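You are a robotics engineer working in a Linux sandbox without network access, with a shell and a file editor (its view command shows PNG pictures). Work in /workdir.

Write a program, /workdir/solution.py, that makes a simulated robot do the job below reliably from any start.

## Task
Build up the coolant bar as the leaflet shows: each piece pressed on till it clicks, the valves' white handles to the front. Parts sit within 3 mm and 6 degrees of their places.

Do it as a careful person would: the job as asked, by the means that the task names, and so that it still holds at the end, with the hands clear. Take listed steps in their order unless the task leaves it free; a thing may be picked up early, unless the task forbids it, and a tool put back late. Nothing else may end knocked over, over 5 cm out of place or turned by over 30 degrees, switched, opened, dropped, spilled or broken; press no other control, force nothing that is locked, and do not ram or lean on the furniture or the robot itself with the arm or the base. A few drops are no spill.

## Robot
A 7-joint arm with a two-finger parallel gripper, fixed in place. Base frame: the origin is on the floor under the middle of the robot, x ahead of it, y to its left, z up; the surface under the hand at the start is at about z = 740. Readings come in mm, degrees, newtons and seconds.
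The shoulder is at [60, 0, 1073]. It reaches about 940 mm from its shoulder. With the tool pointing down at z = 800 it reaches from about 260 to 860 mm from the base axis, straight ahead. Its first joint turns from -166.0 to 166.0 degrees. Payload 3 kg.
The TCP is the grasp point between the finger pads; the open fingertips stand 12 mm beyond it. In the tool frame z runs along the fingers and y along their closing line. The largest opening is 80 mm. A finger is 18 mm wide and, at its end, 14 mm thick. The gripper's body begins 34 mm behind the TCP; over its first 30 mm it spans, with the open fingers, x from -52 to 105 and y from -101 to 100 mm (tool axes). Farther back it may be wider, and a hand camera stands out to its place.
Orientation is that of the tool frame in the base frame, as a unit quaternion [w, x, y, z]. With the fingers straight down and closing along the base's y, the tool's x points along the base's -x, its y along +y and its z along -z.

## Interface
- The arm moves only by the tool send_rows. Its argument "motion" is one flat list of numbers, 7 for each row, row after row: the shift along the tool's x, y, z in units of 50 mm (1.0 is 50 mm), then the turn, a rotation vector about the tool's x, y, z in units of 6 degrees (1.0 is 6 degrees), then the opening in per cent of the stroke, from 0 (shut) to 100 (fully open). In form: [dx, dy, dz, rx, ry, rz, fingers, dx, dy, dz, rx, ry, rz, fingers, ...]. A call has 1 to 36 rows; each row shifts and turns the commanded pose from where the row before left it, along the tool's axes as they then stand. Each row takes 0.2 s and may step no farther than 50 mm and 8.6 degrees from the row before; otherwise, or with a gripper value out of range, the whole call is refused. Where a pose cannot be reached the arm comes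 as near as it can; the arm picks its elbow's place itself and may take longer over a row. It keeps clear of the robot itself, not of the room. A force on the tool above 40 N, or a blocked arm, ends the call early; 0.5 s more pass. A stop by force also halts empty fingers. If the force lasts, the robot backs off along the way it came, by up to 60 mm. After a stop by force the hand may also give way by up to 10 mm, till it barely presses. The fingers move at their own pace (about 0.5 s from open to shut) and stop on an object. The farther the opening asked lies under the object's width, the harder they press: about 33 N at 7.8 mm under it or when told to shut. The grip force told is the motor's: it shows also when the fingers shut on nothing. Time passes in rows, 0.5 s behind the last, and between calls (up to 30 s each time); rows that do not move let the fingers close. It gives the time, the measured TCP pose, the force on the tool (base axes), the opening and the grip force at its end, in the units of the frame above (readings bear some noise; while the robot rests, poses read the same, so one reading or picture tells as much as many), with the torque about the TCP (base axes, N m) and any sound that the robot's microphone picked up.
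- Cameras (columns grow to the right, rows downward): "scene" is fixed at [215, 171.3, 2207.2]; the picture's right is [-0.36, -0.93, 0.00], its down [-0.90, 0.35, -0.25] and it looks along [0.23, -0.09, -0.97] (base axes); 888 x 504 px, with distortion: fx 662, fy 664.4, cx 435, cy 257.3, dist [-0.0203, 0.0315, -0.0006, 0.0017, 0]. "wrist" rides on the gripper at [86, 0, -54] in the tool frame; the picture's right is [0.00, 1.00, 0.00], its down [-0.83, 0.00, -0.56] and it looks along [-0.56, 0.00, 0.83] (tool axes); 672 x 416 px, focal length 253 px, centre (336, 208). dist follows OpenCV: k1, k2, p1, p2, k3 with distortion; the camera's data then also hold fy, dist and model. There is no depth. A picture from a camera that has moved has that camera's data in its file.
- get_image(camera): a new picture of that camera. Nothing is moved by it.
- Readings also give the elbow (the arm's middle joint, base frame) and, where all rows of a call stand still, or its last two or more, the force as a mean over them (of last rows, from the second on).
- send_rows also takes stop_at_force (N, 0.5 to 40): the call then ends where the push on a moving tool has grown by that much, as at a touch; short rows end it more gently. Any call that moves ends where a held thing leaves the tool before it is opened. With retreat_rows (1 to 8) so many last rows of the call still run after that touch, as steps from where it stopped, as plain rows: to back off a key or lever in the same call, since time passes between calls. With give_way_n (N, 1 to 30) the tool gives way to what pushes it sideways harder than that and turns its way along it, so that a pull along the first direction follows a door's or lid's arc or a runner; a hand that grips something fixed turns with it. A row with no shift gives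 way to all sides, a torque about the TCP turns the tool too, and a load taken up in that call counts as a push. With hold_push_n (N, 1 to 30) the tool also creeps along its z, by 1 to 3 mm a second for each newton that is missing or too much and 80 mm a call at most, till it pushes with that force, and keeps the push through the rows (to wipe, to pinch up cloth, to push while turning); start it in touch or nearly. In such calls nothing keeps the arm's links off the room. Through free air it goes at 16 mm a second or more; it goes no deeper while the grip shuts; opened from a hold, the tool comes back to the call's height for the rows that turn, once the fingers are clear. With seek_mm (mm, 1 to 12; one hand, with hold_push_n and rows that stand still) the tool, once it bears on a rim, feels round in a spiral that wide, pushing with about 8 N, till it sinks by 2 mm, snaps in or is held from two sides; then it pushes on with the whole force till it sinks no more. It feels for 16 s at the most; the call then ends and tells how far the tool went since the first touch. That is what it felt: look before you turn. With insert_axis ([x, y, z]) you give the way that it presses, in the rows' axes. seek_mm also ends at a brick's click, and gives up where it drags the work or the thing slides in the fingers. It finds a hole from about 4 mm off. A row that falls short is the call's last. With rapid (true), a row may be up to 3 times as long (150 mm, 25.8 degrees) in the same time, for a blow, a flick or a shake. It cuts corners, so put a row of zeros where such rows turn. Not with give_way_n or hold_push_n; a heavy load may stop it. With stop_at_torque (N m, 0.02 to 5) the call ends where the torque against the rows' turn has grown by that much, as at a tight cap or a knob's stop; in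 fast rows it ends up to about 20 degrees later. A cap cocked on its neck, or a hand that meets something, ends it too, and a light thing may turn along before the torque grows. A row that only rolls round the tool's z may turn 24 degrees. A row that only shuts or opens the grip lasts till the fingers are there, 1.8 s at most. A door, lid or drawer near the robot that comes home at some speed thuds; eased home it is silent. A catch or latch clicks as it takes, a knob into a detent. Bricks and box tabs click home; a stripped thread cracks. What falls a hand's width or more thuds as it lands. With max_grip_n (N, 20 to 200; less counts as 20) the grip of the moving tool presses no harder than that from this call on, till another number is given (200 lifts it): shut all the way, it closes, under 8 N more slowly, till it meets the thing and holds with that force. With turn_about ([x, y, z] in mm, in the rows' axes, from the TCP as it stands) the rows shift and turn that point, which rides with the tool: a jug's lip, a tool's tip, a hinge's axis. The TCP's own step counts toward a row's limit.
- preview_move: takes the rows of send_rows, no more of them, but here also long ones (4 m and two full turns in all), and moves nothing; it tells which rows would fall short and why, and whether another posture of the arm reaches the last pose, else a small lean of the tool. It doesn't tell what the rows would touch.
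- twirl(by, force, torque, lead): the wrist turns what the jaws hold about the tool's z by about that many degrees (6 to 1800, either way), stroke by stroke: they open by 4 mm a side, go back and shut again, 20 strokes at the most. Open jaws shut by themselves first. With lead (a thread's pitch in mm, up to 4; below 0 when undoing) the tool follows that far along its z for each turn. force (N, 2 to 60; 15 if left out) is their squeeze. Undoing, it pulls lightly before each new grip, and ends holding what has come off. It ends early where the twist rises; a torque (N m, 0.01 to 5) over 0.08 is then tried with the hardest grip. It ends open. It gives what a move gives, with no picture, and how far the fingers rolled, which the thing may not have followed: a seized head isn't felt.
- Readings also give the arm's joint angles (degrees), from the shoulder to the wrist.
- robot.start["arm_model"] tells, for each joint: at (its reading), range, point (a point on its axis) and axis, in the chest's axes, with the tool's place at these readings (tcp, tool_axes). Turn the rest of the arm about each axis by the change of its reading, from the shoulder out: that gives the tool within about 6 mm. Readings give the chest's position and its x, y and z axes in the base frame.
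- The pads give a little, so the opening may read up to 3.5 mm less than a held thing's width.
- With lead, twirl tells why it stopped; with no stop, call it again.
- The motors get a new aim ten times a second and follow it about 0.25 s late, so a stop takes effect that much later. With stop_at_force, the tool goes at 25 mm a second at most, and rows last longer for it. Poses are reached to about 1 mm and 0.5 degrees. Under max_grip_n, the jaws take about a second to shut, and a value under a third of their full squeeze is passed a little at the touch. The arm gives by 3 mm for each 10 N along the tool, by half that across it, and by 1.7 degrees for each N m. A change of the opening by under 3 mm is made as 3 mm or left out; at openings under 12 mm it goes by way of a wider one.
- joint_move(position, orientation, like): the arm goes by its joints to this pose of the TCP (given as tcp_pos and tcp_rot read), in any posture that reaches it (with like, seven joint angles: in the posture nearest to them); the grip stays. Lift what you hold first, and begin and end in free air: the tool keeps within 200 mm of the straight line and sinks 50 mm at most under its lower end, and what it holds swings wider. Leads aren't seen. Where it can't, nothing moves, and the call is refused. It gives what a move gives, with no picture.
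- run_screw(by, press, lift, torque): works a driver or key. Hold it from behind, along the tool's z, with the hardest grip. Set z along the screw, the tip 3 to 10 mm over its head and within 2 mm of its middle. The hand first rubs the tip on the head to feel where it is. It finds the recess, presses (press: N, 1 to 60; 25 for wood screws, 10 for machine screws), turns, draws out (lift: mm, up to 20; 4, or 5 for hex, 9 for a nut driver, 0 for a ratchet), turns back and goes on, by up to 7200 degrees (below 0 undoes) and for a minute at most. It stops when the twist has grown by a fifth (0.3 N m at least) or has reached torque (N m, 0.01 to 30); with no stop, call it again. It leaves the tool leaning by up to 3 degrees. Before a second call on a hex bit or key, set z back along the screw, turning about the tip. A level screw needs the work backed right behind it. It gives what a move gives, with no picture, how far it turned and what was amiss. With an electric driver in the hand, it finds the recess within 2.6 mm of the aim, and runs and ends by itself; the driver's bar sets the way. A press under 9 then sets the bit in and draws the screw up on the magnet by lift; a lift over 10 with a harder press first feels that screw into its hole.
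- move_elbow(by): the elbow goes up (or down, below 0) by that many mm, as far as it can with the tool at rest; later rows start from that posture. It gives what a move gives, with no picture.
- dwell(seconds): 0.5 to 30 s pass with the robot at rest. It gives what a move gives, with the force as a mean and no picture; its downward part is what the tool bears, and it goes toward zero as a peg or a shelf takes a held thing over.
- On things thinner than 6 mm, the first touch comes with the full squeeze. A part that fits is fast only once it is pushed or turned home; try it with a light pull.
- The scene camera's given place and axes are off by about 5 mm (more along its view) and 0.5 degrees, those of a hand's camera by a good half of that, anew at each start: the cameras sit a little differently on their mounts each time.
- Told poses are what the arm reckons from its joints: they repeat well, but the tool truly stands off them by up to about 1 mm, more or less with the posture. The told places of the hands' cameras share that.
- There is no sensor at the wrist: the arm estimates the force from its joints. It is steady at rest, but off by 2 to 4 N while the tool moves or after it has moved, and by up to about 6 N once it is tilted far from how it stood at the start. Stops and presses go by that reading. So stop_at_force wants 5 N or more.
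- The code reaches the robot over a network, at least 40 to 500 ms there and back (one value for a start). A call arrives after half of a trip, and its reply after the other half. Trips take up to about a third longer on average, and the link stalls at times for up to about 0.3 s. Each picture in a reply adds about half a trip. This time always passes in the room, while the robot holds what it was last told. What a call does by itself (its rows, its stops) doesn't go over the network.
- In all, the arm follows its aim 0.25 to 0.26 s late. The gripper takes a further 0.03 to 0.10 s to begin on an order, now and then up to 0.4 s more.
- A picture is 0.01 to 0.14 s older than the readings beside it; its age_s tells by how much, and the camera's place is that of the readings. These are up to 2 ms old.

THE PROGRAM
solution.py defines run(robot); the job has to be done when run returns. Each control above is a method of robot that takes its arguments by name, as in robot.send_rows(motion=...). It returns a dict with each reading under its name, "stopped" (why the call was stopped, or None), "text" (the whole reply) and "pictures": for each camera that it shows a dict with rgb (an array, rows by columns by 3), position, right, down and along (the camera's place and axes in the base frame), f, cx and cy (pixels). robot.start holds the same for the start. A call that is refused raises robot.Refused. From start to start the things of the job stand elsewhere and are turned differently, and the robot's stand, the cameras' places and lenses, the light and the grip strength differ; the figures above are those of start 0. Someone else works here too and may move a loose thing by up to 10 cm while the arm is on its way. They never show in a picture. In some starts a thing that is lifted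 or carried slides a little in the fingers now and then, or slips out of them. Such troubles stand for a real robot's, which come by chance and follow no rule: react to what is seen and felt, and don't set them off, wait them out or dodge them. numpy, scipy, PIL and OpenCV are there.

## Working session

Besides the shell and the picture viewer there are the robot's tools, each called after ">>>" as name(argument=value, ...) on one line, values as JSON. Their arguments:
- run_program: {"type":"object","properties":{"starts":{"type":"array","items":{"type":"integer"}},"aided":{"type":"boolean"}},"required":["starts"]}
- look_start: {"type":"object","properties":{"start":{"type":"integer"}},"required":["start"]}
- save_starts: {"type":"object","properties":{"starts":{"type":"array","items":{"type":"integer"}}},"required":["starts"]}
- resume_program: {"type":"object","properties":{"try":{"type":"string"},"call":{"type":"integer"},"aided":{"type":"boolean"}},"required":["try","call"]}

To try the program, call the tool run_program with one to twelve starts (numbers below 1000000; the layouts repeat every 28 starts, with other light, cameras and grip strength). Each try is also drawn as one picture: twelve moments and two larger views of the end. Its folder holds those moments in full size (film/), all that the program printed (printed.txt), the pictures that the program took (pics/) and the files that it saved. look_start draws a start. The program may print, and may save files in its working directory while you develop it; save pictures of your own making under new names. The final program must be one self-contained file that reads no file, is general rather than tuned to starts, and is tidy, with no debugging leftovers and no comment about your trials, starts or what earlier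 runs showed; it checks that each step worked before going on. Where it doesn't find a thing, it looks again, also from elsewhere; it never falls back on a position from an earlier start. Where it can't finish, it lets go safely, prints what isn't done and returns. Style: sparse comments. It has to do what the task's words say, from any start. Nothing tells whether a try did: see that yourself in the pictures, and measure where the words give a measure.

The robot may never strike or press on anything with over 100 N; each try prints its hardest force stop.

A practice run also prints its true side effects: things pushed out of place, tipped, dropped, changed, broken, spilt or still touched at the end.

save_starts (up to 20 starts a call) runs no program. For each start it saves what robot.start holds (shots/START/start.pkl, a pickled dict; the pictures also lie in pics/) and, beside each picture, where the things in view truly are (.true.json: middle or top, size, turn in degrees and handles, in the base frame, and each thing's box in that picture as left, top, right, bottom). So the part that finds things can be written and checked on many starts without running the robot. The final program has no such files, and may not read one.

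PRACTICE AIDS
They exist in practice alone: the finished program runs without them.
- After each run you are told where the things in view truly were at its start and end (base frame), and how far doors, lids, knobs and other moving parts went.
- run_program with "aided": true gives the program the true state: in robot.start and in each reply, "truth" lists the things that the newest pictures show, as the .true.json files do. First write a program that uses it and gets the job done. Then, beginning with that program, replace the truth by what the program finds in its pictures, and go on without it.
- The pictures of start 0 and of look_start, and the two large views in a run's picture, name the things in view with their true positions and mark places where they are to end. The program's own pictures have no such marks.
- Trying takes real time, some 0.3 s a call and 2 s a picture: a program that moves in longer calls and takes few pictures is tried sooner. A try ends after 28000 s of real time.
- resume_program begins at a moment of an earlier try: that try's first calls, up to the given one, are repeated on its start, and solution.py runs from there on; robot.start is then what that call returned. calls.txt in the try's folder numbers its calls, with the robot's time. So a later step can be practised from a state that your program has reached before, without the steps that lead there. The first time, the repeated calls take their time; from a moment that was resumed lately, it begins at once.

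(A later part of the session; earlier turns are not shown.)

```bash
cd /workdir; cat src/b_shapes.py; cat src/c_vision.py
```

```text
# ---------------------------------------------------------------- shapes

UNSEEN, OTHER, WOOD, WHITE, BLACK, RED, GREEN, YELLOW, BLUE = range(9)


def lathe(*rings, sides=24):
    """Corners of a turned solid, from (height, radius) pairs."""
    return np.concatenate([level(np.arange(sides) * 360 / sides) * r + z * EZ for z, r in rings])


def block(x, y, *z):
    return corners((-x, x), (-y, y), z)


def blade(*sections):
    return np.concatenate([block(x, y, z) for z, x, y in sections])


class Shape:
    """Convex pieces, each a colour with its corners. Boxes and cylinders round them serve for clearances."""

    def __init__(self, pieces):
        self.pieces = pieces
        self.colour = pieces[0][0]
        self.colours = np.array([colour for colour, _ in pieces])
        self.points = np.concatenate([V for _, V in pieces])
        ends = np.cumsum([len(V) for _, V in pieces])
        self.slices = [slice(a, b) for a, b in zip([0, *ends], ends)]
        low, high = (np.array([f(V, 0) for _, V in pieces]) for f in (np.min, np.max))
        self.centres, self.halves = (low + high) / 2, (high - low) / 2
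        self.radii = self.halves[:, 0] * [len(V) > 16 for _, V in pieces]
        self.length = high[:, 2].max()
        self.middle = EZ * self.length / 2
        self.span = np.linalg.norm(self.points - self.middle, axis=1).max()

    def distances(self, points):
        """Signed distance of each point from each piece."""
        d = np.abs(points[..., None, :] - self.centres) - self.halves
        x, y, z = d[..., 0] + self.radii, d[..., 1] + self.radii, d[..., 2]
        side = np.hypot(np.maximum(x, 0), np.maximum(y, 0)) + np.minimum(np.maximum(x, y), 0) - self.radii
        return np.hypot(np.maximum(side, 0), np.maximum(z, 0)) + np.minimum(np.maximum(side, z), 0)


class Body:
    def __init__(self, shape, T):
        self.shape, self.T = shape, T

    @property
    def middle(self):
        return apply(self.T, self.shape.middle)

    def distance(self, points):
        return self.shape.distances(apply(inverse(self.T), points)).min(-1)


# A part's origin is the mouth of its socket, and its z runs up the axis. A valve's handle is at -y.
# @@SHAPES
SOCKET = lathe((0, 11.8), (2, 12.6), (4.5, 13), (8, 12.5), (12, 11), (16, 8.3))
BALL = lathe((-7, 7), (-4.5, 8.9), (-2, 9.8), (0, 10), (2, 9.8), (5, 8.6), (8, 6))
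SEAT = 4.0
PITCH = 21.5


def pipe(links):
    rises = [EZ * PITCH * i for i in range(links + 1)]
    pieces = [V + rise for rise in rises[:-1] for V in (SOCKET, lathe((15, 7.3), (22, 7)))]
    return Shape([(BLACK, V) for V in pieces + [BALL + rises[-1] + EZ * SEAT]])


def valve(colour):
    body = [SOCKET, lathe((8, 11), (37, 11)), lathe((37, 7), (43, 7)), BALL + EZ * (45 + SEAT)]
    handle = [corners((-3, 3), (-29, -17), (16, 38)), corners((-4, 4), (-17, -11), (22, 32))]
    return Shape([(colour, V) for V in body] + [(WHITE, V) for V in handle])


def nozzle(*pieces):
    return Shape([(BLUE, V) for V in (SOCKET,) + pieces])


PARTS = {
    "cap": Shape([(BLACK, SOCKET), (BLACK, lathe((12, 10.5), (23, 10.5), (24, 9.8)))]),
    "red valve": valve(RED), "green valve": valve(GREEN), "yellow valve": valve(YELLOW),
    "long pipe": pipe(6), "medium pipe": pipe(4), "short pipe": pipe(2),
    "jet": nozzle(lathe((15, 8.3), (32, 5.4)), lathe((32, 5.4), (50, 2.4))),
    "fan": nozzle(blade((14, 8, 5), (30, 14.5, 3.8)), blade((30, 14.5, 3.8), (46, 21, 2.5))),
    "rose": nozzle(lathe((15, 8), (22, 9.5)), lathe((22, 9.5), (30, 17), (38, 17))),
}

# The bar's origin is on the bench under its middle; x runs to the right and y to the back.
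PORTS = {RED: -97.5, BLACK: -32.5, GREEN: 32.5, YELLOW: 97.5}
PORT_HEIGHT = 51.0
NUT = lathe((40, 15.5), (46, 15.5), sides=6) @ turn(EZ, 30)
BAR = Shape([(OTHER, block(123, 19, 0, 40)), (OTHER, block(141, 13, 0, 6)),
             (OTHER, corners((-9, 9), (19, 46), (11, 29)))]
            + [(colour, NUT + EX * x) for colour, x in PORTS.items()]
            + [(BLACK, V + EX * x) for x in PORTS.values()
               for V in (BALL + EZ * (PORT_HEIGHT + SEAT), lathe((46, 7), (49, 7)))])


def board(half, columns):
    pegs = [lathe((12, 8), (23, 8)) + (x, y, 0) for x in columns for y in (-40, 40)]
    return Shape([(WHITE, V) for V in [block(half, 75, 0, 12)] + pegs])


BOARDS = {"pipe board": board(100, (-65, 0, 65)), "valve board": board(70, (-38, 38))}
# @@END

CAMERA = pose(np.array([[0, 1, 0], [-0.8267, 0, -0.5627], [-0.5627, 0, 0.8267]]).T, (86, 0, -54))


def fingers(width):
    """Convex pieces of both fingers, in the tool's frame."""
    tip = corners((-9, 9), (0, 14), (-6, 12.5))
    shank = np.r_[corners((-9, 9), (4, 17), (-4,)), corners((-10.5, 10.5), (12, 27), (-24, -36))]
    root = corners((-10.5, 10.5), (0, 27), (-25, -36))
    return [(V + EY * width / 2) * (1, side, 1) for side in (1, -1) for V in (tip, shank, root)]


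# ---------------------------------------------------------------- pictures

def chroma(rgb):
    logs = np.log(cv2.GaussianBlur(rgb.astype(np.float32), (0, 0), 0.8) + 3)
    return logs[..., 0] - logs[..., 1], logs[..., 1] - logs[..., 2], logs.mean(-1)


def paint(canvas, outlines, value=1):
    for uv in outlines:
        corners16 = np.round(np.clip(uv, -2000, 3000) * 16).astype(np.int32)
        cv2.fillConvexPoly(canvas, cv2.convexHull(corners16), value, shift=4)
    return canvas


def grown(mask, radius):
    disc = cv2.getStructuringElement(cv2.MORPH_ELLIPSE, (2 * radius + 1,) * 2)
    return cv2.dilate(mask.astype(np.uint8), disc) > 0


def sample(image, uv, smooth=True):
    uv = np.clip(uv, -9, 9999).astype(np.float32)
    return cv2.remap(image, uv, None, cv2.INTER_LINEAR if smooth else cv2.INTER_NEAREST)


class Lens:
    """What is learned about the hand camera: its colour cast and how it sits on its mount."""

    def __init__(self, rgb):
        a, b, light = chroma(rgb)
        wood = (a > 0.05) & (b > 0.1)
        self.light = np.median(light[wood])
        grey = (light > self.light) & (a < 0.02) & (np.abs(b) < 0.09)
        self.cast = (np.median(a[grey]), np.median(b[grey])) if grey.sum() > 500 else (-0.13, -0.02)
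        self.error = np.zeros(6)

    def classify(self, rgb):
        a, b, light = chroma(rgb)
        a, b = a - self.cast[0], b - self.cast[1]
        wood = (a > 0.16) & (b > 0.12) & (a < 0.55) & (b < 0.45)
        light -= np.median(light[wood]) if wood.mean() > 0.1 else self.light
        grey = (a > -0.3) & (np.abs(b - a) < 0.3) & (a + b < np.interp(light, (-1.2, -0.8, -0.2), (0.75, 0.35, 0.26)))
        black = grey & (light < -0.27)
        glints = ~grown(~grown(black, 3), 3) & grey & (light < 0.15)
        tests = {RED: (a > 0.5) & (a - b > 0.42), GREEN: (a < -0.14) & (b > 0.14) & (b - a > 0.42),
                 YELLOW: (b > 0.4) & (b - a > 0.32), BLUE: (b < -0.28) & (a < -0.12) & (a + b < -0.58),
                 BLACK: black | glints, WHITE: grey, WOOD: (a > 0.08) & (b > 0.05) & (a + b < 0.9)}
        return np.select(list(tests.values()), list(tests), OTHER).astype(np.uint8)


class View:
    """A picture of the hand camera."""

    def __init__(self, picture, width, lens):
        self.lens, self.width, self.shift = lens, width, np.zeros(3)
        axes = np.array([picture[key] for key in ("right", "down", "along")]).T
        self.told = pose(Rotation.from_matrix(axes).as_matrix(), picture["position"])
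        self.f, self.centre = picture["f"], np.array([picture["cx"], picture["cy"]]) - 0.5
        self.rgb = cv2.GaussianBlur(picture["rgb"].astype(np.float32), (0, 0), 0.6)
        self.labels = lens.classify(picture["rgb"])
        self.update()
        tool = shifted(self.tool, self.shift)
        hand = self.paint([apply(tool, V) for V in fingers(width)])
        self.labels[grown(hand, 4 if lens.error.any() else 12)] = UNSEEN
        self.labels[-14:] = UNSEEN

    @property
    def tool(self):
        return self.told @ inverse(CAMERA)

    def update(self):
        self.T = shifted(self.told @ twist(self.lens.error), self.shift)
        self.eye = self.T[:3, 3]
        self.matrix = np.diag([self.f, self.f, 1]) @ inverse(self.T)[:3]

    def project(self, points):
        P = self.matrix[:, :3] @ points.reshape(-1, 3).T + self.matrix[:, 3:]
        uv = P[:2] / np.maximum(P[2], 1.0) + self.centre[:, None]
        return cv2.transpose(uv).reshape(points.shape[:-1] + (2,))

    def shows(self, point, margin=0):
        uv = self.project(point)
        return ((uv > -margin) & (uv < np.array(self.labels.shape[::-1]) + margin)).all(-1)

    def at(self, points):
        """Colour classes where these points fall."""
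        return sample(self.labels, self.project(points), False)

    def paint(self, pieces):
        ahead = [X for X in pieces if ((X - self.eye) @ self.T[:3, 2]).max() > 20]
        return paint(np.zeros(self.labels.shape, np.uint8), [self.project(X) for X in ahead]) > 0

    def silhouette(self, body, colour=None):
        return self.paint([apply(body.T, V) for c, V in body.shape.pieces if colour in (None, c)])

    def clutter(self, point, span, colours, others):
        """Where, round a point, other things stand before it or have one of these colours."""
        pieces, ray = [], unit(point - self.eye)
        for other in others:
            shape = other.shape
            offsets = apply(other.T, shape.centres) - self.eye
            along = offsets @ ray
            aside = np.linalg.norm(offsets - along[:, None] * ray, axis=1) - np.linalg.norm(shape.halves, axis=1)
            close = aside < (span + 15) * along / np.linalg.norm(point - self.eye)
            if close.any():
                seen, eye = apply(inverse(other.T), np.array([point, self.eye]))
                nearest = np.clip(seen, shape.centres - shape.halves, shape.centres + shape.halves)
                hides = (((eye - nearest) * (seen - nearest)).sum(1) <= 0) | np.isin(shape.colours, colours)
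                pieces += [apply(other.T, shape.pieces[i][1]) for i in np.flatnonzero(close & hides)]
        return self.paint(pieces)


def outline(view, body):
    """Points along a body's outline: place, pixel, outward normal and colour."""
    shape = body.shape
    X = apply(body.T, shape.points)
    uv, depth = view.project(X).astype(np.float32), (X - view.eye) @ view.T[:3, 2]
    drawn = [(c, s) for c, s in zip(shape.colours, shape.slices) if c != OTHER and depth[s].min() > 15]
    if not drawn:
        return X[:0], uv[:0], uv[:0], shape.colours[:0]
    hulls = [cv2.convexHull(uv[s], returnPoints=False)[:, 0] + s.start for _, s in drawn]
    sizes = np.array([len(hull) for hull in hulls])
    firsts = np.cumsum(sizes) - sizes
    tails = np.concatenate(hulls)
    heads = np.roll(tails, -1)
    heads[firsts + sizes - 1] = tails[firsts]
    steps = uv[heads] - uv[tails]
    normals = unit(steps[:, ::-1] * (1, -1))
    lengths = np.hypot(*steps.T)
    run = np.cumsum(lengths)
    along = np.arange(0.5, run[-1], max(2.0, run[-1] / 500))
    side = np.searchsorted(run, along)
    t = ((run[side] - along) / lengths[side])[:, None]
    places, pixels = (A[tails[side]] * t + A[heads[side]] * (1 - t) for A in (X, uv))
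    piece = np.searchsorted(firsts, side, "right") - 1
    colours, depths = np.array([c for c, _ in drawn]), np.array([depth[s].mean() for _, s in drawn])
    beyond = normals @ (pixels + normals[side]).T - (uv[tails] * normals).sum(1)[:, None]
    covers = (colours[:, None] == colours[piece]) | (depths[:, None] < depths[piece])
    keep = ~(covers & ~np.logical_or.reduceat(beyond > 0, firsts)).any(0)
    return places[keep], pixels[keep], normals[side][keep], colours[piece][keep]


def edges(view, body, reach, hidden):
    """Outline points, how their pixels move with them, and how far outside them the picture's edge lies."""
    X, uv, normals, colours = outline(view, body)
    if not len(X):
        return X, X, np.zeros(0)
    offsets = np.arange(-reach - 4, reach + 4.1, 0.5)
    rays = uv[:, None] + offsets[:, None] * normals[:, None]
    labels = np.where(sample(hidden.view(np.uint8), rays, False), UNSEEN, sample(view.labels, rays, False))
    seen = (labels[:, np.abs(offsets) <= 2] != UNSEEN).all(1)
    X, rays, normals, labels, colours = X[seen], rays[seen], normals[seen], labels[seen], colours[seen]
    if not len(X):
        return X, X, np.zeros(0)
    inside = labels == colours[:, None]
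    window = np.r_[np.full(6, 1 / 6), np.zeros(9)]
    likely = np.minimum(ndimage.correlate1d(inside * 1.0, window, axis=1),
                        ndimage.correlate1d((~inside & (labels != UNSEEN)) * 1.0, window[::-1], axis=1))
    rgb = np.sqrt(sample(view.rgb, rays) + 4)
    slope = np.linalg.norm(np.gradient(rgb, axis=1), axis=-1)
    crest = slope >= ndimage.maximum_filter1d(slope, 3, axis=1)
    score = crest * (likely > 0.3) * np.sqrt(slope * likely) * (1 - 0.4 * (offsets / (reach + 0.5)) ** 2)
    best = 8 + score[:, 8:-8].argmax(1)
    index = np.arange(len(X))
    near = slope[index[:, None], best[:, None] + np.arange(-3, 4)]
    near = np.maximum(near - 0.6 * near[:, 3:4], 0) + 1e-9
    miss = np.where(score[index, best] > 0.25, offsets[best] + 0.5 * near @ np.arange(-3, 4) / near.sum(1), np.nan)
    P = (X - view.eye) @ view.T[:3, :3]
    gain = np.column_stack([normals, -(normals * P[:, :2]).sum(1) / P[:, 2]]) * view.f / P[:, 2:]
    return X, gain @ view.T[:3, :3].T, miss


def adjust(views, loose, others=(), reaches=(6, 4, 3, 2, 2), wobble=0.0, calibrate=False):
    """Fits outlines to the pictures, and returns the share of them that lies on an edge.

    Each entry of loose is a body, a frame and how far the body may shift and turn in that frame.
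    With wobble the views may shift, and with calibrate the camera's seat is fitted too.
    """
    lens, first = views[0].lens, 6 + 3 * len(views)
    spread = np.concatenate([np.array([3, 3, 4, 0.4, 0.4, 0.4]) * calibrate, np.full(first - 6, wobble)]
                            + [s for _, _, s in loose]) + 1e-5
    x = np.zeros(len(spread))
    if calibrate:
        x[:6] = lens.error
    if wobble:
        x[6:first] = np.concatenate([view.shift for view in views])
    begun = [body.T for body, _, _ in loose]
    pairs = [(i, k, view.clutter(body.middle, body.shape.span, [body.shape.colour], [o for o in others if o is not body]))
             for k, (body, _, _) in enumerate(loose) for i, view in enumerate(views) if view.shows(body.middle, 150)]
    share = 0.0
    for reach in reaches:
        H, g, misses = np.diag(spread ** -2), -x / spread ** 2, [np.zeros(0)]
        for i, k, hidden in pairs:
            view, (body, frame, _) = views[i], loose[k]
            X, gain, miss = edges(view, body, reach, hidden)
            misses.append(miss)
            X, gain, miss = (a[np.isfinite(miss)] for a in (X, gain, miss))
            J = np.hstack([-levers(X, gain, view.T), -gain, levers(X, gain, frame)])
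            weight = 1 / (1 + (miss / (0.35 * reach)) ** 2)
            used = np.r_[:6, 6 + 3 * i:9 + 3 * i, first + 6 * k:first + 6 * k + 6]
            H[np.ix_(used, used)] += J.T @ (J * weight[:, None])
            g[used] += J.T @ (miss * weight)
        x += np.linalg.solve(H, g)
        if calibrate:
            lens.error = x[:6].copy()
        for i, view in enumerate(views):
            if wobble:
                view.shift = x[6 + 3 * i:9 + 3 * i].copy()
            view.update()
        for (body, frame, _), T, move in zip(loose, begun, x[first:].reshape(-1, 6)):
            body.T = frame @ twist(move) @ inverse(frame) @ T
        misses = np.concatenate(misses)
        share = (np.abs(misses) < 1.2).sum() / max(len(misses), 25)
    return share


def levers(X, gain, frame):
    return np.hstack([gain @ frame[:3, :3], np.radians(np.cross(X - frame[:3, 3], gain) @ frame[:3, :3])])


def free(body, mm=8, degrees=20):
    return body, pose(p=body.middle), np.repeat([mm, degrees], 3)


def flat(body, lift=0.3):
    return body, pose(p=body.T[:3, 3]), np.array([8, 8, lift, 0, 0, 8])
```

```bash
cd /workdir; cat src/d_scene.py; cat lib.py; cat t_find.py; cat v/shape.json
```

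```text
# ---------------------------------------------------------------- finding things

CELL = 4.0
SUPPORTS = (BENCH, BENCH + 12)
RESTING = {"cap": (0, 90, 180), "valve": (0, 93), "pipe": (0, 90), "jet": (0, 105), "fan": (0, 104),
           "rose": (0, 82, 180)}


def kind(name):
    return name.split()[-1]


def bench_heading(picture):
    """Roughly where the bench lies, from the fixed camera's picture."""
    radius, bearing = np.meshgrid(np.arange(250, 1100, 10.0), np.arange(-150, 150, 1.0))
    spots = level(bearing) * radius[..., None]
    P = (spots + BENCH * EZ - picture["position"]) @ np.array([picture[k] for k in ("right", "down", "along")]).T
    a, b, _ = chroma(sample(picture["rgb"], P[..., :2] / P[..., 2:] * picture["f"] + (picture["cx"], picture["cy"])))
    wood = ndimage.binary_opening((a > 0.09) & (b > 0.11), iterations=2)
    if wood.sum() < 300:
        return heading(np.asarray(picture["along"]))
    moments = cv2.moments(cv2.convexHull(spots[wood][:, :2].astype(np.float32)))
    return heading(np.array([moments["m10"], moments["m01"]]))


def laid(shape, R, spot, support):
    """Pose of a shape with its middle over a spot and its lowest point on a support."""
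    return pose(R, np.r_[spot[:2] - (R @ shape.middle)[:2], support - (shape.points @ R[2]).min()])


def resting(name):
    """Orientations in which a part comes to rest."""
    found = []
    for tilt in RESTING[kind(name)]:
        upright = tilt % 180 == 0
        spins = (0, 180) if kind(name) == "valve" and not upright else (0,)
        yaws = np.arange(0, 360, 15) if not upright else (0, 60, 120) if name == "fan" else (0,)
        lie = turn(EX if name == "fan" else EY, tilt)
        found += [turn(EZ, yaw) @ lie @ turn(EZ, spin) for spin in spins for yaw in yaws]
    return np.array(found)


def probes(shape):
    """Points that fill a shape, and points just outside its sides and ends."""
    steps = np.arange(-26, 27, 2.5)
    grid = corners(steps, steps, np.arange(-6, shape.length + 7, 2.5))
    d = shape.distances(grid)[:, [colour == shape.colour for colour, _ in shape.pieces]].min(1)
    pick = np.random.default_rng(0).permutation
    return pick(grid[d < -1.5])[:90], pick(grid[(d > 4) & (d < 7)])[:70]


PROBES = {name: probes(shape) for name, shape in PARTS.items()}


class Scene:
    """What stands on the bench."""

    def __init__(self, bearing):
        steps = np.arange(-860, 860, CELL)
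        self.grid = np.stack(np.meshgrid(steps, steps, [0.0], indexing="ij"), -1)[:, :, 0] + 650 * level(bearing)
        self.things = {}
        self.mounted = set()
        self.bench = np.ones(self.grid.shape[:2], bool)
        self.heaps = []

    def others(self, *names):
        return [body for name, body in self.things.items() if name not in names]

    def cell(self, points):
        index = np.round((points[..., :2] - self.grid[0, 0, :2]) / CELL).astype(int)
        return tuple(np.moveaxis(np.clip(index, 0, len(self.grid) - 1), -1, 0))

    def plane(self, views, height):
        return np.array([view.at(self.grid + height * EZ) for view in views])

    def footprint(self, bodies, margin):
        canvas = np.zeros(self.bench.shape, np.uint8)
        for body in bodies:
            paint(canvas, [(apply(body.T, V) - self.grid[0, 0])[:, 1::-1] / CELL for _, V in body.shape.pieces])
        return grown(canvas, int(margin / CELL))

    def find_bar(self, views):
        labels = self.plane(views, BENCH + 45)
        seen = np.maximum((labels != UNSEEN).sum(0), 2)
        votes = {c: ndimage.gaussian_filter((labels == c).sum(0) / seen, 2.0) for c in PORTS}
        spots = self.grid[votes[RED] > 0.08]
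        yaws = np.arange(0, 360, 1.0)
        places = {c: spots[:, None] + level(yaws) * (x - PORTS[RED]) for c, x in PORTS.items()}
        scores = np.prod([votes[c][self.cell(places[c])] + 0.01 for c in PORTS], 0)
        if scores.size == 0 or scores.max() < 1e-4:
            return False
        i, k = np.unravel_index(scores.argmax(), scores.shape)
        bar = Body(BAR, pose(turn(EZ, yaws[k]), spots[i] - level(yaws[k]) * PORTS[RED] + BENCH * EZ))
        if adjust(views, [flat(bar, 0.5)], reaches=(8, 6, 4, 3, 2, 2), calibrate=True) < 0.35:
            return False
        self.things["bar"] = bar
        return True

    def find_boards(self, views):
        top = self.plane(views, BENCH + 12)
        bare = (top == WOOD).any(0)
        white = (top == WHITE).sum(0) / np.maximum((top != UNSEEN).sum(0), 1)
        inner = np.where(bare, -1.0, white) * ~self.footprint([self.things["bar"]], 4)
        outer = (self.plane(views, BENCH) == WOOD).any(0) * 1.0
        inner, outer = (image[::2, ::2].astype(np.float32) for image in (inner, outer))
        window = corners(*[np.arange(-18, 19) * 2 * CELL] * 2, (0,))
        for name, shape in BOARDS.items():
            self.things.pop(name, None)
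            scores = []
            for yaw in range(0, 180, 4):
                d = (np.abs(window @ turn(EZ, yaw))[:, :2] - shape.halves[0, :2]).max(1).reshape(37, 37)
                fill, rim = d < -3, (d > 3) & (d < 16)
                score = cv2.filter2D(inner, -1, fill / fill.sum()) + cv2.filter2D(outer, -1, rim / rim.sum())
                scores.append((score.max(), yaw, score.argmax()))
            score, yaw, index = max(scores)
            if score < 1.2:
                continue
            spot = self.grid[::2, ::2].reshape(-1, 3)[index] + BENCH * EZ
            tries = [Body(shape, pose(turn(EZ, yaw + quarter), spot)) for quarter in (0, 90)]
            shares = [adjust(views, [flat(body)], self.others(), (8, 6, 4, 2, 2)) for body in tries]
            self.things[name] = tries[int(np.argmax(shares))]
            inner[self.footprint([self.things[name]], 0)[::2, ::2]] = -1

    def find_heaps(self, views):
        """Marks the bench top, and on it whatever is neither part nor board: tall things and low ones."""
        labels = self.plane(views, BENCH)
        bare = (labels == WOOD).any(0)
        regions, _ = ndimage.label(ndimage.binary_opening(bare, iterations=2))
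        largest = regions == np.bincount(regions[regions > 0]).argmax()
        bare &= grown(largest, 4)
        self.bench = ~grown(paint(np.zeros(bare.shape, np.uint8), [np.argwhere(largest)[:, ::-1]]) == 0, 4)
        covered = ~bare & (labels != UNSEEN).any(0) & ~self.footprint(self.others(), 8)
        pale = ndimage.binary_closing((labels == WHITE).any(0), iterations=4)
        far = np.linalg.norm(self.grid, axis=-1) > 480
        tall = ndimage.binary_opening(covered & pale & far, np.ones((13, 13)))
        tall = ndimage.binary_fill_holes(ndimage.binary_dilation(tall, iterations=8, mask=covered))
        low = ndimage.binary_opening(covered & self.bench & ~tall, np.ones((2, 2)))
        self.bench &= ~tall & (np.linalg.norm(self.grid, axis=-1) < 1080)
        self.heaps = [(ndimage.distance_transform_edt(~mask) * CELL - CELL, BENCH + height)
                      for mask, height in ((tall, 275), (low, 22)) if mask.any()]

    def evidence(self, view, colour, point, others):
        """For each pixel: +1 if it shows the colour, -1 if it rules the colour out, else 0."""
        labels = view.labels
        weights = (labels == colour).astype(np.float32) - ((labels == WOOD) | (labels == WHITE))
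        return weights * ~grown(view.clutter(point, 120, (BLACK, RED, GREEN, YELLOW, BLUE), others), 1)

    def clusters(self, views, colour, others):
        """Groups of bench cells over which the views agree on a colour."""
        hits = np.zeros(self.bench.shape, bool)
        for height in (752, 764, 778):
            labels = self.plane(views, height)
            yes, no = (labels == colour).sum(0), np.isin(labels, (WOOD, WHITE)).sum(0)
            hits |= (yes >= min(2, len(views))) & ((labels == WOOD).sum(0) <= yes // 3) & (no <= yes)
        fixed = [body for body in others if body.shape is BAR or body.shape.colour == colour]
        hits &= self.bench & ~self.footprint(fixed, 0)
        regions, count = ndimage.label(grown(hits, 2))
        groups = [self.grid[hits & (regions == i + 1)] for i in range(count)]
        return sorted((spots for spots in groups if 6 <= len(spots) < 1500), key=len, reverse=True)[:12]

    def guesses(self, names, views, spots, weights):
        """For each part, the resting poses that best fill what is seen over a group of cells."""
        low = np.r_[spots.min(0)[:2] - 20, BENCH]
        high = np.r_[spots.max(0)[:2] + 20, BENCH + 20 + max(PARTS[name].length for name in names)]
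        axes = [np.arange(a, b, 2.5) for a, b in zip(low, high)]
        voxels = np.stack(np.meshgrid(*axes, indexing="ij"), -1)
        votes = np.array([sample(w, view.project(voxels).reshape(len(voxels), -1, 2), False)
                          for view, w in zip(views, weights)]).reshape((-1,) + voxels.shape[:3])
        field = np.pad((votes.sum(0) - (votes < 0).sum(0)) / np.maximum((votes != 0).sum(0), 2), 1, constant_values=-2)
        field = np.maximum(field, -1)

        def read(points):
            index = np.clip(np.round((points - low) / 2.5).astype(int) + 1, 0, np.array(field.shape) - 1)
            return field[index[..., 0], index[..., 1], index[..., 2]]

        for name in names:
            shape, (fill, rim) = PARTS[name], PROBES[name]
            poses, scores = [], []
            for R, support in itertools.product(resting(name), SUPPORTS):
                T = laid(shape, R, np.zeros(2), support)
                good = spots[read(spots + apply(T, shape.middle)) > -0.3]
                if len(good):
                    score = (read(good[:, None] + apply(T, fill)).mean(1)
                             - 0.5 * np.maximum(read(good[:, None] + apply(T, rim)), 0).mean(1))
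                    poses.append(shifted(T, good[score.argmax()]))
                    scores.append(score.max())
            kept = []
            for i in np.argsort(scores)[::-1]:
                if len(kept) == 4 or scores[i] < max(-0.05, max(scores) - 0.4):
                    break
                body = Body(shape, poses[i])
                if all(angle(body.T[:3, 2], k.T[:3, 2]) > 35 or np.linalg.norm(body.middle - k.middle) > 15
                       for k in kept):
                    kept.append(body)
                    yield scores[i], name, Body(shape, poses[i])

    def pixels(self, body, views, weights, colour):
        """The evidence under a body's silhouette, and the pixels that it claims."""
        gain, claimed = np.zeros(2), []
        for i, (view, w) in enumerate(zip(views, weights)):
            index = np.flatnonzero(view.silhouette(body, colour))
            values = w.ravel()[index]
            gain += (values > 0).sum(), (values < 0).sum()
            claimed.append(index[values > 0] + i * w.size)
        return gain, np.concatenate(claimed)

    def refine(self, name, body, views, others):
        adjust(views, [free(body)], others, (5, 4, 3))
        if kind(name) in ("valve", "fan"):
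            spin(body, views)
        return adjust(views, [free(body, 4, 12)], others, (4, 3, 2, 2))

    def find_parts(self, names, views, near=None):
        """Looks for parts of one colour, anywhere or near a point. Those that aren't seen are struck off."""
        colour, others = PARTS[names[0]].colour, self.others(*names)
        options = {name: [(0.0, None, np.zeros(0, int))] for name in names}
        guesses = []
        for spots in self.clusters(views, colour, others):
            if near is None or np.linalg.norm((spots - near)[:, :2], axis=1).min() < 30:
                weights = [self.evidence(view, colour, spots.mean(0) + (BENCH + 15) * EZ, others) for view in views]
                guesses += [guess + (weights,) for guess in self.guesses(names, views, spots, weights)]
        for name in names:
            ranked = sorted((guess for guess in guesses if guess[1] == name), key=lambda guess: -guess[0])
            for score, _, body, weights in ranked[:6]:
                if score < ranked[0][0] - 0.3 and len(options[name]) > 2:
                    break
                share = self.refine(name, body, views, others)
                (yes, no), claimed = self.pixels(body, views, weights, colour)
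                sunk = BENCH - apply(body.T, body.shape.points)[:, 2].min()
                if yes > 1.2 * no and share > 0.45 and -30 < sunk < 5:
                    options[name].append(((yes - no) * share, body, claimed))
        options = list(options.values())
        total = np.zeros([len(found) for found in options])
        for i, found in enumerate(options):
            total += np.expand_dims([o[0] for o in found], [a for a in range(len(names)) if a != i])
            for k in range(i):
                shared = [[len(np.intersect1d(a[2], b[2], True)) for b in found] for a in options[k]]
                total -= 1.5 * np.expand_dims(shared, [a for a in range(len(names)) if a not in (i, k)])
        for name, found, choice in zip(names, options, np.unravel_index(total.argmax(), total.shape)):
            self.things.pop(name, None)
            if found[choice][1] is not None:
                self.things[name] = found[choice][1]

    def find_all(self, views):
        """Everything but the bar and what is mounted on it. Returns the parts that weren't found."""
        loose = [name for name in PARTS if name not in self.mounted]
        for name in loose:
            self.things.pop(name, None)
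        self.find_boards(views)
        self.find_heaps(views)
        for colour in (RED, GREEN, YELLOW, BLUE, BLACK):
            names = [name for name in loose if PARTS[name].colour == colour]
            if names:
                self.find_parts(names, views)
        for name in loose:
            body = self.things.get(name)
            if body is None:
                self.find_parts([name], views)
            elif min(o.distance(apply(body.T, body.shape.points)).min() for o in self.others(name, *BOARDS)) < 15:
                self.find_parts([name], views, body.middle)
        self.find_heaps(views)
        return [name for name in loose if name not in self.things]


def spin(body, views):
    """Turns a valve or the fan about its axis to where the pictures show its handle or blade."""
    shape = body.shape
    fan = shape.colour == BLUE
    marks = (corners((-15, -11, 11, 15), (0,), (36, 40, 43)) if fan
             else corners((-1.5, 1.5), (-26, -23, -20), (20, 24, 28, 32, 35)))
    turns = body.T @ pose(turn(EZ, np.arange(0, 360, 6.0)))
    points, scores = apply(turns, marks), np.zeros(len(turns))
    for view in views:
        labels = view.at(points)
        if fan:
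            scores += ((labels == BLUE) * 1.0 - np.isin(labels, (WOOD, WHITE))).sum(1)
        else:
            facing = (turns[:, :3, 1] @ unit(body.middle - view.eye) > 0)[:, None]
            over = sample(view.silhouette(body, shape.colour).view(np.uint8), view.project(points), False) > 0
            white, own = labels == WHITE, labels == shape.colour
            scores += np.where(over, facing * (white * 1.0 - own), 0.1 * white - (labels == WOOD)).sum(1)
    body.T = turns[ndimage.gaussian_filter1d(scores, 2, mode="wrap").argmax()]
{"s0": 11.76222289280998, "s1": 12.301995082903316, "s2": 12.49719547504741, "s3": 12.666467576914576, "s4": 11.770789990330812, "s5": 7.539171840412328, "sz": 15.744356709495133, "R": 9.275556737782992, "neck": 7.075200778835739, "top": 6.559285596836907, "seat": 5.172301179306986, "pitch": 21.454812353029862, "vr": 11.207862036892681, "vtop": 39.119880637017104, "vlen": 44.731373454726345, "vs": 10.605812432815672, "hy0": 16.541560489377325, "hy1": 28.39230081171548, "hz0": 16.472474319287457, "hz1": 38.785057846991215, "hx": 3.082648967801086, "st": 4.2609670924034715, "cr": 10.098707407272176, "ch": 23.664136792740813, "cb": 1.1271370703169006, "j0": 9.396269351819246, "j1": 2.1614926189771513, "jl": 49.90400376354617, "f0x": 8.931735587028735, "f0y": 3.7373605424508582, "f1x": 22.36909676250747, "f1y": 4.228202171343186, "fl": 45.80667873515725, "r0": 7.139724407892032, "r1": 10.830918350965517, "r1z": 23.14971142485416, "r2": 16.693669588011982, "r2z": 29.35612110700664, "rl": 37.715672339725565, "nut": 15.028355555013396, "nz0": 38.63948127045976, "nz1": 44.369884932794534, "port": 49.343368768103886, "gap": 64.94965104323124, "bh": 10.717943367654254, "bx": 99.6972017352896, "by": 74.5728309880251, "vx": 69.62358786587444}cat: lib.py: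 No such file or directory
cat: t_find.py: No such file or directory
```

```bash
cd /workdir; ls dev v | head -120; cat dev/lib.py; cat dev/t_find.py; cat dev/t_dbg.py; cat dev/calib.py | head -90
```

```text
dev:
ba.py
calib.py
colstat.py
crop.py
e1.py
e2.py
handfit.py
lib.py
mont.py
t_blk.py
t_cls.py
t_cls2.py
t_dbg.py
t_find.py
t_head.py
t_kin.py
x_base.py
x_more.py

v:
a.txt
b.txt
m.png
m1.png
m2.png
m3.png
sc0.pkl
sc0.png
sc1.pkl
sc1.png
sc10.pkl
sc11.pkl
sc12.pkl
sc14.pkl
sc17.pkl
sc2.pkl
sc2.png
sc3.pkl
sc4.pkl
sc5.pkl
sc6.pkl
sc7.pkl
sc8.pkl
sc9.pkl
shape.json
z.png
import glob,pickle,time,sys
for f in sorted(glob.glob('/workdir/src/[a-y]_*.py')): exec(compile(open(f).read(),f,'exec'))
np.set_printoptions(precision=1,suppress=True,linewidth=170)
def survey_data(s):
    f=glob.glob(f'/workdir/runs/0[01][09]_start{s}/shots.pkl')[0]
    S=pickle.load(open(f,'rb')); T={}
    for o in S:
        for t in o['truth']: T.setdefault(t['name'],t)
    return S,T
SURVEYED=[0,1,2,3,4,5,6,7,8,9,10,11,12,14,17]
PAL=np.array([(60,0,60),(255,0,255),(90,130,170),(255,255,255),(0,0,0),(0,0,255),(0,200,0),(0,255,255),(255,80,0)],np.uint8)
def tile(ims,cols,path='/workdir/v/m.png'):
    ims=list(ims)
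    while len(ims)%cols: ims.append(ims[0]*0)
    cv2.imwrite(path,np.vstack([np.hstack(ims[i:i+cols]) for i in range(0,len(ims),cols)]))
def overlay(view,bodies,z=1,centre=None,half=None):
    im=view.rgb[:,:,::-1].clip(0,255).astype(np.uint8); o=np.zeros(2)
    if centre is not None:
        c=view.project(centre).round(); im=cv2.getRectSubPix(im,(2*half+1,2*half+1),tuple(map(float,c))); o=c-half
    im=cv2.resize(im,None,fx=z,fy=z,interpolation=cv2.INTER_CUBIC)
    for b in bodies:
        for p in outline(view,b)[1]:
            q=((p-o+.5)*z-.5).round().astype(int)
            if abs(q).max()<5000: cv2.circle(im,tuple(map(int,q)),int(z>3),(255,0,255),-1)
    return im
exec(open('/workdir/dev/lib.py').read())
TN={'cap':'blanking cap','jet':'jet nozzle','fan':'fan nozzle','rose':'rose nozzle',**{f'{c} pipe':f'{c} jointed pipe' for c in ('long','short','medium')}}
def centre(b):
    P=b.shape.points; return apply(b.T,(P.min(0)+P.max(0))/2)
def compare(sc,T,tol=2.5):
    out=[];E=[]
    for n in list(PARTS)+list(BOARDS):
        t=T.get(TN.get(n,n))
        if n not in sc.things: out.append(f'{n} MISSING'); continue
        if t is None: continue
        b=sc.things[n]; e=centre(b)-t['centre']; tl=angle(b.T[:3,2],EZ)-t['tilt']; E.append(e)
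        ye=wrap(heading(b.T[:3,0])-t['yaw']) if 'valve' in n and t['tilt']==0 and 'board' not in n else 0
        if np.linalg.norm(e)>tol or abs(tl)>5 or abs(ye)>6: out.append(f'{n} {e} t{tl:.0f} y{ye:.0f}')
    return f'mean {np.mean(E,0)} sd {np.std(E,0)} '+'; '.join(out)
if __name__=='__main__':
  for s in map(int,sys.argv[1:]) if sys.argv[1:] else SURVEYED:
    S,T=survey_data(s); t0=time.time()
    lens=Lens(S[1]['pictures']['wrist']['rgb']); mk=lambda:[View(o['pictures']['wrist'],80,lens) for o in S[1:]]
    V=mk(); sc=Scene(bench_heading(S[0]['pictures']['scene']))
    if not sc.find_bar(V): print(s,'no bar'); continue
    sc.find_boards(V); t1=time.time()
    adjust(V,[flat(b,.5) for b in sc.others()],sc.others(),wobble=.4,calibrate=True); V=mk()
    miss=sc.find_all(V); t2=time.time()
    sh=adjust(V,[flat(b,.5) if n not in PARTS else free(b) for n,b in sc.things.items()],sc.others(),(3,2,2),wobble=.4,calibrate=True)
    print(s,f'{t1-t0:.0f}+{t2-t1:.0f}+{time.time()-t2:.0f}s share {sh:.2f} eye',lens.error[:3],np.round(lens.error[3:]*100),compare(sc,T),flush=True)
    pickle.dump(({n:b.T for n,b in sc.things.items()},lens.error,sc.heaps,sc.bench,sc.grid[0,0]),open(f'/workdir/v/sc{s}.pkl','wb'))
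    if len(sys.argv)==2:
        m=np.zeros(sc.bench.shape+(3,),np.uint8); m[sc.bench]=(90,130,170)
        for d,h in sc.heaps: m[d<0]=(255,255,255) if h>900 else (0,0,255)
        m[sc.footprint(sc.others(),0)]=(0,200,0)
        ims=[overlay(v,sc.others(),1.5) for v in V]; ims[0][:430,:430]=m[::-1,::-1]; tile(ims,2)
exec(open('/workdir/dev/t_find.py').read().split("if __name__")[0])
def load(s):
    S,T=survey_data(s); th,err,heaps,bench,g0=pickle.load(open(f'/workdir/v/sc{s}.pkl','rb'))
    lens=Lens(S[1]['pictures']['wrist']['rgb']); lens.error=err; V=[View(o['pictures']['wrist'],80,lens) for o in S[1:]]
    sc=Scene(bench_heading(S[0]['pictures']['scene'])); sc.heaps,sc.bench=heaps,bench
    sc.things={n:Body({**PARTS,**BOARDS,'bar':BAR}[n],P) for n,P in th.items()}
    return sc,V,T
if __name__=='__main__':
    ims=[];lab=[]
    for a in sys.argv[1:]:
        s,n=a.split(':'); n=n.replace('_',' '); sc,V,T=load(int(s)); c=np.array(T[TN.get(n,n)]['centre'])
        k=0
        for v in sorted(V,key=lambda v:np.linalg.norm(v.eye-c)):
            if v.at(c[None,None])[0,0]==UNSEEN or k==4: continue
            h=24 if 'pipe' not in n else 40
            ims.append(cv2.resize(overlay(v,sc.others(),5,c,h),(245,245),interpolation=cv2.INTER_AREA)); p=v.project(c).round(); k+=1
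            ims.append(cv2.resize(cv2.getRectSubPix(PAL[v.labels],(2*h+1,2*h+1),tuple(map(float,p))),(245,245),interpolation=0))
        while len(ims)%8: ims.append(ims[0]*0)
        old=sc.refine
        def ref(name,b,views,others):
            p=b.middle; r=old(name,b,views,others); print('  ',name,p-c,b.middle-c,b.T[:3,2]*10,f'share {r:.2f}',end=' '); return r
        oldp=sc.pixels
        def pix(*a):
            r=oldp(*a); print(r[0]); return r
        sc.refine=ref; sc.pixels=pix; print(a,[ (len(g),g.mean(0)[:2]-c[:2]) for g in sc.clusters(V,PARTS[n].colour,sc.others(n))]); sc.find_parts([n],V,c)
    tile(ims,8)
exec(open('/workdir/dev/t_dbg.py').read().split("\nif __name__")[0])
import inspect,json,os
from scipy.spatial import cKDTree
src=open('/workdir/src/c_vision.py').read(); src=src[src.index('def outline('):src.index('def edges(')]
exec(src.replace("    return places[keep]","    STASH[:]=places,tails[side],heads[side],t\n    return places[keep]")); STASH=[]
P0=dict(s0=11.8,s1=12.6,s2=13,s3=12.5,s4=11,s5=8.3,sz=16,R=10,neck=7,top=8,seat=4,pitch=21.5,vr=11,vtop=37,vlen=45,vs=11,
 hy0=17,hy1=29,hz0=16,hz1=38,hx=3,st=4,cr=10.5,ch=24,cb=.7,j0=8.3,j1=2.4,jl=50,f0x=8,f0y=5,f1x=21,f1y=2.5,fl=46,r0=8,r1=9.5,r1z=22,r2=17,r2z=30,rl=38,
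 nut=15.5,nz0=40,nz1=46,port=51,gap=65,bh=12,bx=100,by=75,vx=70)
def shapes(p):
    g=type('o',(),p)
    S=lathe((0,g.s0),(2,g.s1),(5,g.s2),(8.5,g.s3),(12,g.s4),(g.sz,g.s5))
    zs=[-7,-4.5,-2,0,2,4.5,6.5,g.top]; B=lathe(*[(z,np.sqrt(g.R**2-z*z)) for z in zs])
    def pipe(n): return Shape([(BLACK,V+EZ*g.pitch*i) for i in range(n) for V in (S,lathe((15,g.neck),(22,g.neck)))]+[(BLACK,B+EZ*(g.pitch*n+g.seat))])
    def valve(c): return Shape([(c,V) for V in (S,lathe((8,g.vr),(g.vtop-1,g.vr),(g.vtop,g.vs)),lathe((36,g.neck),(44,g.neck)),B+EZ*(g.vlen+g.seat))]+[(WHITE,corners((-g.hx,g.hx),(-g.hy1,-g.hy0),(g.hz0,g.hz1))),(WHITE,corners((-g.st,g.st),(-g.hy0,-11),((g.hz0+g.hz1)/2-g.st,(g.hz0+g.hz1)/2+g.st)))])
    nz=lambda *a:Shape([(BLUE,V) for V in (S,)+a])
    D={'cap':Shape([(BLACK,S),(BLACK,lathe((10,g.cr),(g.ch-1,g.cr),(g.ch,g.cr-g.cb)))]),'red valve':valve(RED),'green valve':valve(GREEN),'yellow valve':valve(YELLOW),
     'long pipe':pipe(6),'medium pipe':pipe(4),'short pipe':pipe(2),'jet':nz(lathe((14,g.j0),(g.jl,g.j1))),'fan':nz(blade((14,g.f0x,g.f0y),(g.fl,g.f1x,g.f1y))),
     'rose':nz(lathe((14,g.r0),(g.r1z,g.r1)),lathe((g.r1z,g.r1),(g.r2z,g.r2),(g.rl,g.r2)))}
    N=lathe((g.nz0,g.nut),(g.nz1,g.nut),sides=6)@turn(EZ,30); X={c:x/65*g.gap for c,x in PORTS.items()}
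    D['bar']=Shape(BAR.pieces[:3]+[(c,N+EX*x) for c,x in X.items()]+[(BLACK,V+EX*x) for x in X.values() for V in (B+EZ*(g.port+g.seat),lathe((45,g.neck),(49,g.neck)))])
    D['pipe board']=Shape([(WHITE,block(g.bx,g.by,0,g.bh))]+BOARDS['pipe board'].pieces[1:]); D['valve board']=Shape([(WHITE,block(g.vx,g.by,0,g.bh))]+BOARDS['valve board'].pieces[1:])
    return D
def solve(groups,p,its=(4,3,3,2,2,2,2,2)):
    # groups: list of (lens, bodies{key:(name,Body,sigma)}, obs[(view,[keys],others)])
    keys=list(p); n=len(keys); sig=np.array([0.25 if k in('pitch','gap','ch','jl','fl','rl','bx','by','vx','bh') else 2 for k in keys]); p0=np.array([P0[k] for k in keys])
    for reach in its:
        D=shapes(p); dV={m:np.array([(shapes_d[m].points-D[m].points)/.01 for shapes_d in SD]) for SD in [[shapes({**p,k:p[k]+.01}) for k in keys]] for m in D}
        HS=np.diag(sig**-2.); gS=(p0-np.array([p[k] for k in keys]))/sig**2; back=[]; allm=[]; bias={}
        for lens,bodies,obs in groups:
            bk=list(bodies); m=6+3*len(obs)+6*len(bk); H=np.zeros((n+m,n+m)); g=np.zeros(n+m)
            sp=np.concatenate([[3,3,4,.4,.4,.4],np.full(3*len(obs),.5)]+[bodies[k][2] for k in bk])+1e-4
            H[n:,n:]=np.diag(sp**-2.); g[n:n+6+3*len(obs)]=-np.concatenate([lens.error]+[o[0].shift for o in obs])/sp[:6+3*len(obs)]**2
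            for nm,b,_ in bodies.values(): b.shape=D[nm]
            for i,(v,ks,others) in enumerate(obs):
                for k in ks:
                    nm,b,_=bodies[k]
                    if not v.shows(b.middle,100): continue
                    X,gain,miss=edges(v,b,reach,v.clutter(b.middle,b.shape.span,[b.shape.colour],[o for o in others if o is not b])); ok=np.isfinite(miss)
                    if ok.sum()<8: continue
                    X,gain,miss=X[ok],gain[ok],miss[ok]; j=cKDTree(STASH[0]).query(X)[1]; t=STASH[3][j]
                    Js=((dV[nm][:,STASH[1][j]]*t+dV[nm][:,STASH[2][j]]*(1-t))*(gain@b.T[:3,:3])).sum(-1).T
                    J=np.hstack([Js,-levers(X,gain,v.T),-gain,levers(X,gain,pose(p=b.middle))]); w=1/(1+(miss/(.3*reach))**2); kk=6+3*len(obs)+6*bk.index(k)
                    u=np.r_[:n,n:n+6,n+6+3*i:n+9+3*i,n+kk:n+kk+6]; H[np.ix_(u,u)]+=J.T@(J*w[:,None]); g[u]+=J.T@(miss*w); allm.append(miss)
                    bias.setdefault((nm.split()[-1],np.linalg.norm(b.middle-v.eye)<220),[]).append(miss)
            K=np.linalg.solve(H[n:,n:],np.c_[H[n:,:n],g[n:]]); HS+=H[:n,:n]-H[:n,n:]@K[:,:n]; gS+=g[:n]-H[:n,n:]@K[:,n]; back.append(K)
        ds=np.linalg.solve(HS,gS)
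        for k,d in zip(keys,ds): p[k]+=d
        for (lens,bodies,obs),K in zip(groups,back):
            x=K[:,n]-K[:,:n]@ds; lens.error=lens.error+x[:6]
            for i,(v,_,_) in enumerate(obs): v.shift=v.shift+x[6+3*i:9+3*i]; v.update()
            for (nm,b,_),d in zip(bodies.values(),x[6+3*len(obs):].reshape(-1,6)): F=pose(p=b.middle); b.T=F@twist(d)@inverse(F)@b.T
        a=np.concatenate(allm); print('reach',reach,len(a),'med',np.median(abs(a)).round(3),end='; ')
    sd=np.sqrt(np.diag(np.linalg.inv(HS))); print('\n'+' '.join(f'{k}={p[k]:.2f}'+(f'({e:.1f})' if e>.15 else '') for k,e in zip(keys,sd)))
    print({k:(round(float(np.median(np.concatenate(v))),2),round(float(np.median(abs(np.concatenate(v)))),2)) for k,v in sorted(bias.items())}.items().__str__().replace('np.',''))
    return p
FREE=np.array([5,5,5,10,10,10.]); FLAT=np.array([5,5,1,.01,.01,5])
if __name__=='__main__':
    sc,V,T=load(0); lens=V[0].lens
    C=pickle.load(open('/workdir/runs/003_start0/shots.pkl','rb')); CV={o['name']:View(o['pictures']['wrist'],80,lens) for o in C if not o['name'].startswith('leaf')}
    allv=V+list(CV.values())
    adjust(allv,[flat(b,.5) if n not in PARTS else free(b) for n,b in sc.things.items()],sc.others(),(8,6,4,3,2),wobble=.4,calibrate=True)
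    bodies={n:(n,b,FREE if n in PARTS else FLAT) for n,b in sc.things.items()}; obs=[(v,list(bodies),sc.others()) for v in allv]
    # close views of single parts from the assembly experiments
    for r in ('004','007'):
        for o in pickle.load(open(f'/workdir/runs/{r}_start0/shots.pkl','rb')):
            nm={v:k for k,v in TN.items()}.get(o['name'].split('_')[0],o['name'].split('_')[0]); st=o['name'].split('_')[-1]
            if nm not in PARTS or st not in('pre','lift','above','done') or 'wrist' not in o['pictures']: continue
            t=[t for t in o['truth'] if t['name']==TN.get(nm,nm)]
            if not t or t[0]['tilt']>3: continue
            t=t[0]; v=View(o['pictures']['wrist'],{'pre':44,'done':44}.get(st,24),lens); CV[r+o['name']]=v
            if nm=='rose': v=View(o['pictures']['wrist'],{'pre':52,'done':44}.get(st,32),lens)
            R=turn(EZ,t['yaw']); P=PARTS[nm].points; b=Body(PARTS[nm],pose(R,t['centre']-R@((P.min(0)+P.max(0))/2)))
            adjust([v],[free(b,1.5,2)],[],(10,8,5,3)); bodies[r+o['name']]=(nm,b,np.array([.3,.3,.3,.3,.3,1])); obs.append((v,[r+o['name']],[]))
    p=solve([(lens,bodies,obs)],dict(P0)); print(lens.error, compare(sc,T,1.2))
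    json.dump(p,open('/workdir/v/shape.json','w'))
    ims=[]
    for vn,n,h in [('gv','green valve',50),('rv','yellow valve',50),('cap','jet',50),('cap','cap',35),('fan','fan',50),('rose','rose',45),('bar4','bar',100),('bar2','medium pipe',60)]:
        c=sc.things[n].middle+(n=='bar')*np.array([0,-60,20]); ims.append(cv2.resize(overlay(CV[vn],[sc.things[n]],6,c,h),(480,480),interpolation=cv2.INTER_AREA)[::-1,::-1])
    for k in ['007red valve_pre','007red valve_above','004blanking cap_lift','007medium jointed pipe_above']:
        b=bodies[k][1]; ims.append(cv2.resize(overlay(CV[k],[b],4,b.middle,90),(480,480),interpolation=cv2.INTER_AREA)[::-1,::-1])
    tile(ims,4)
```

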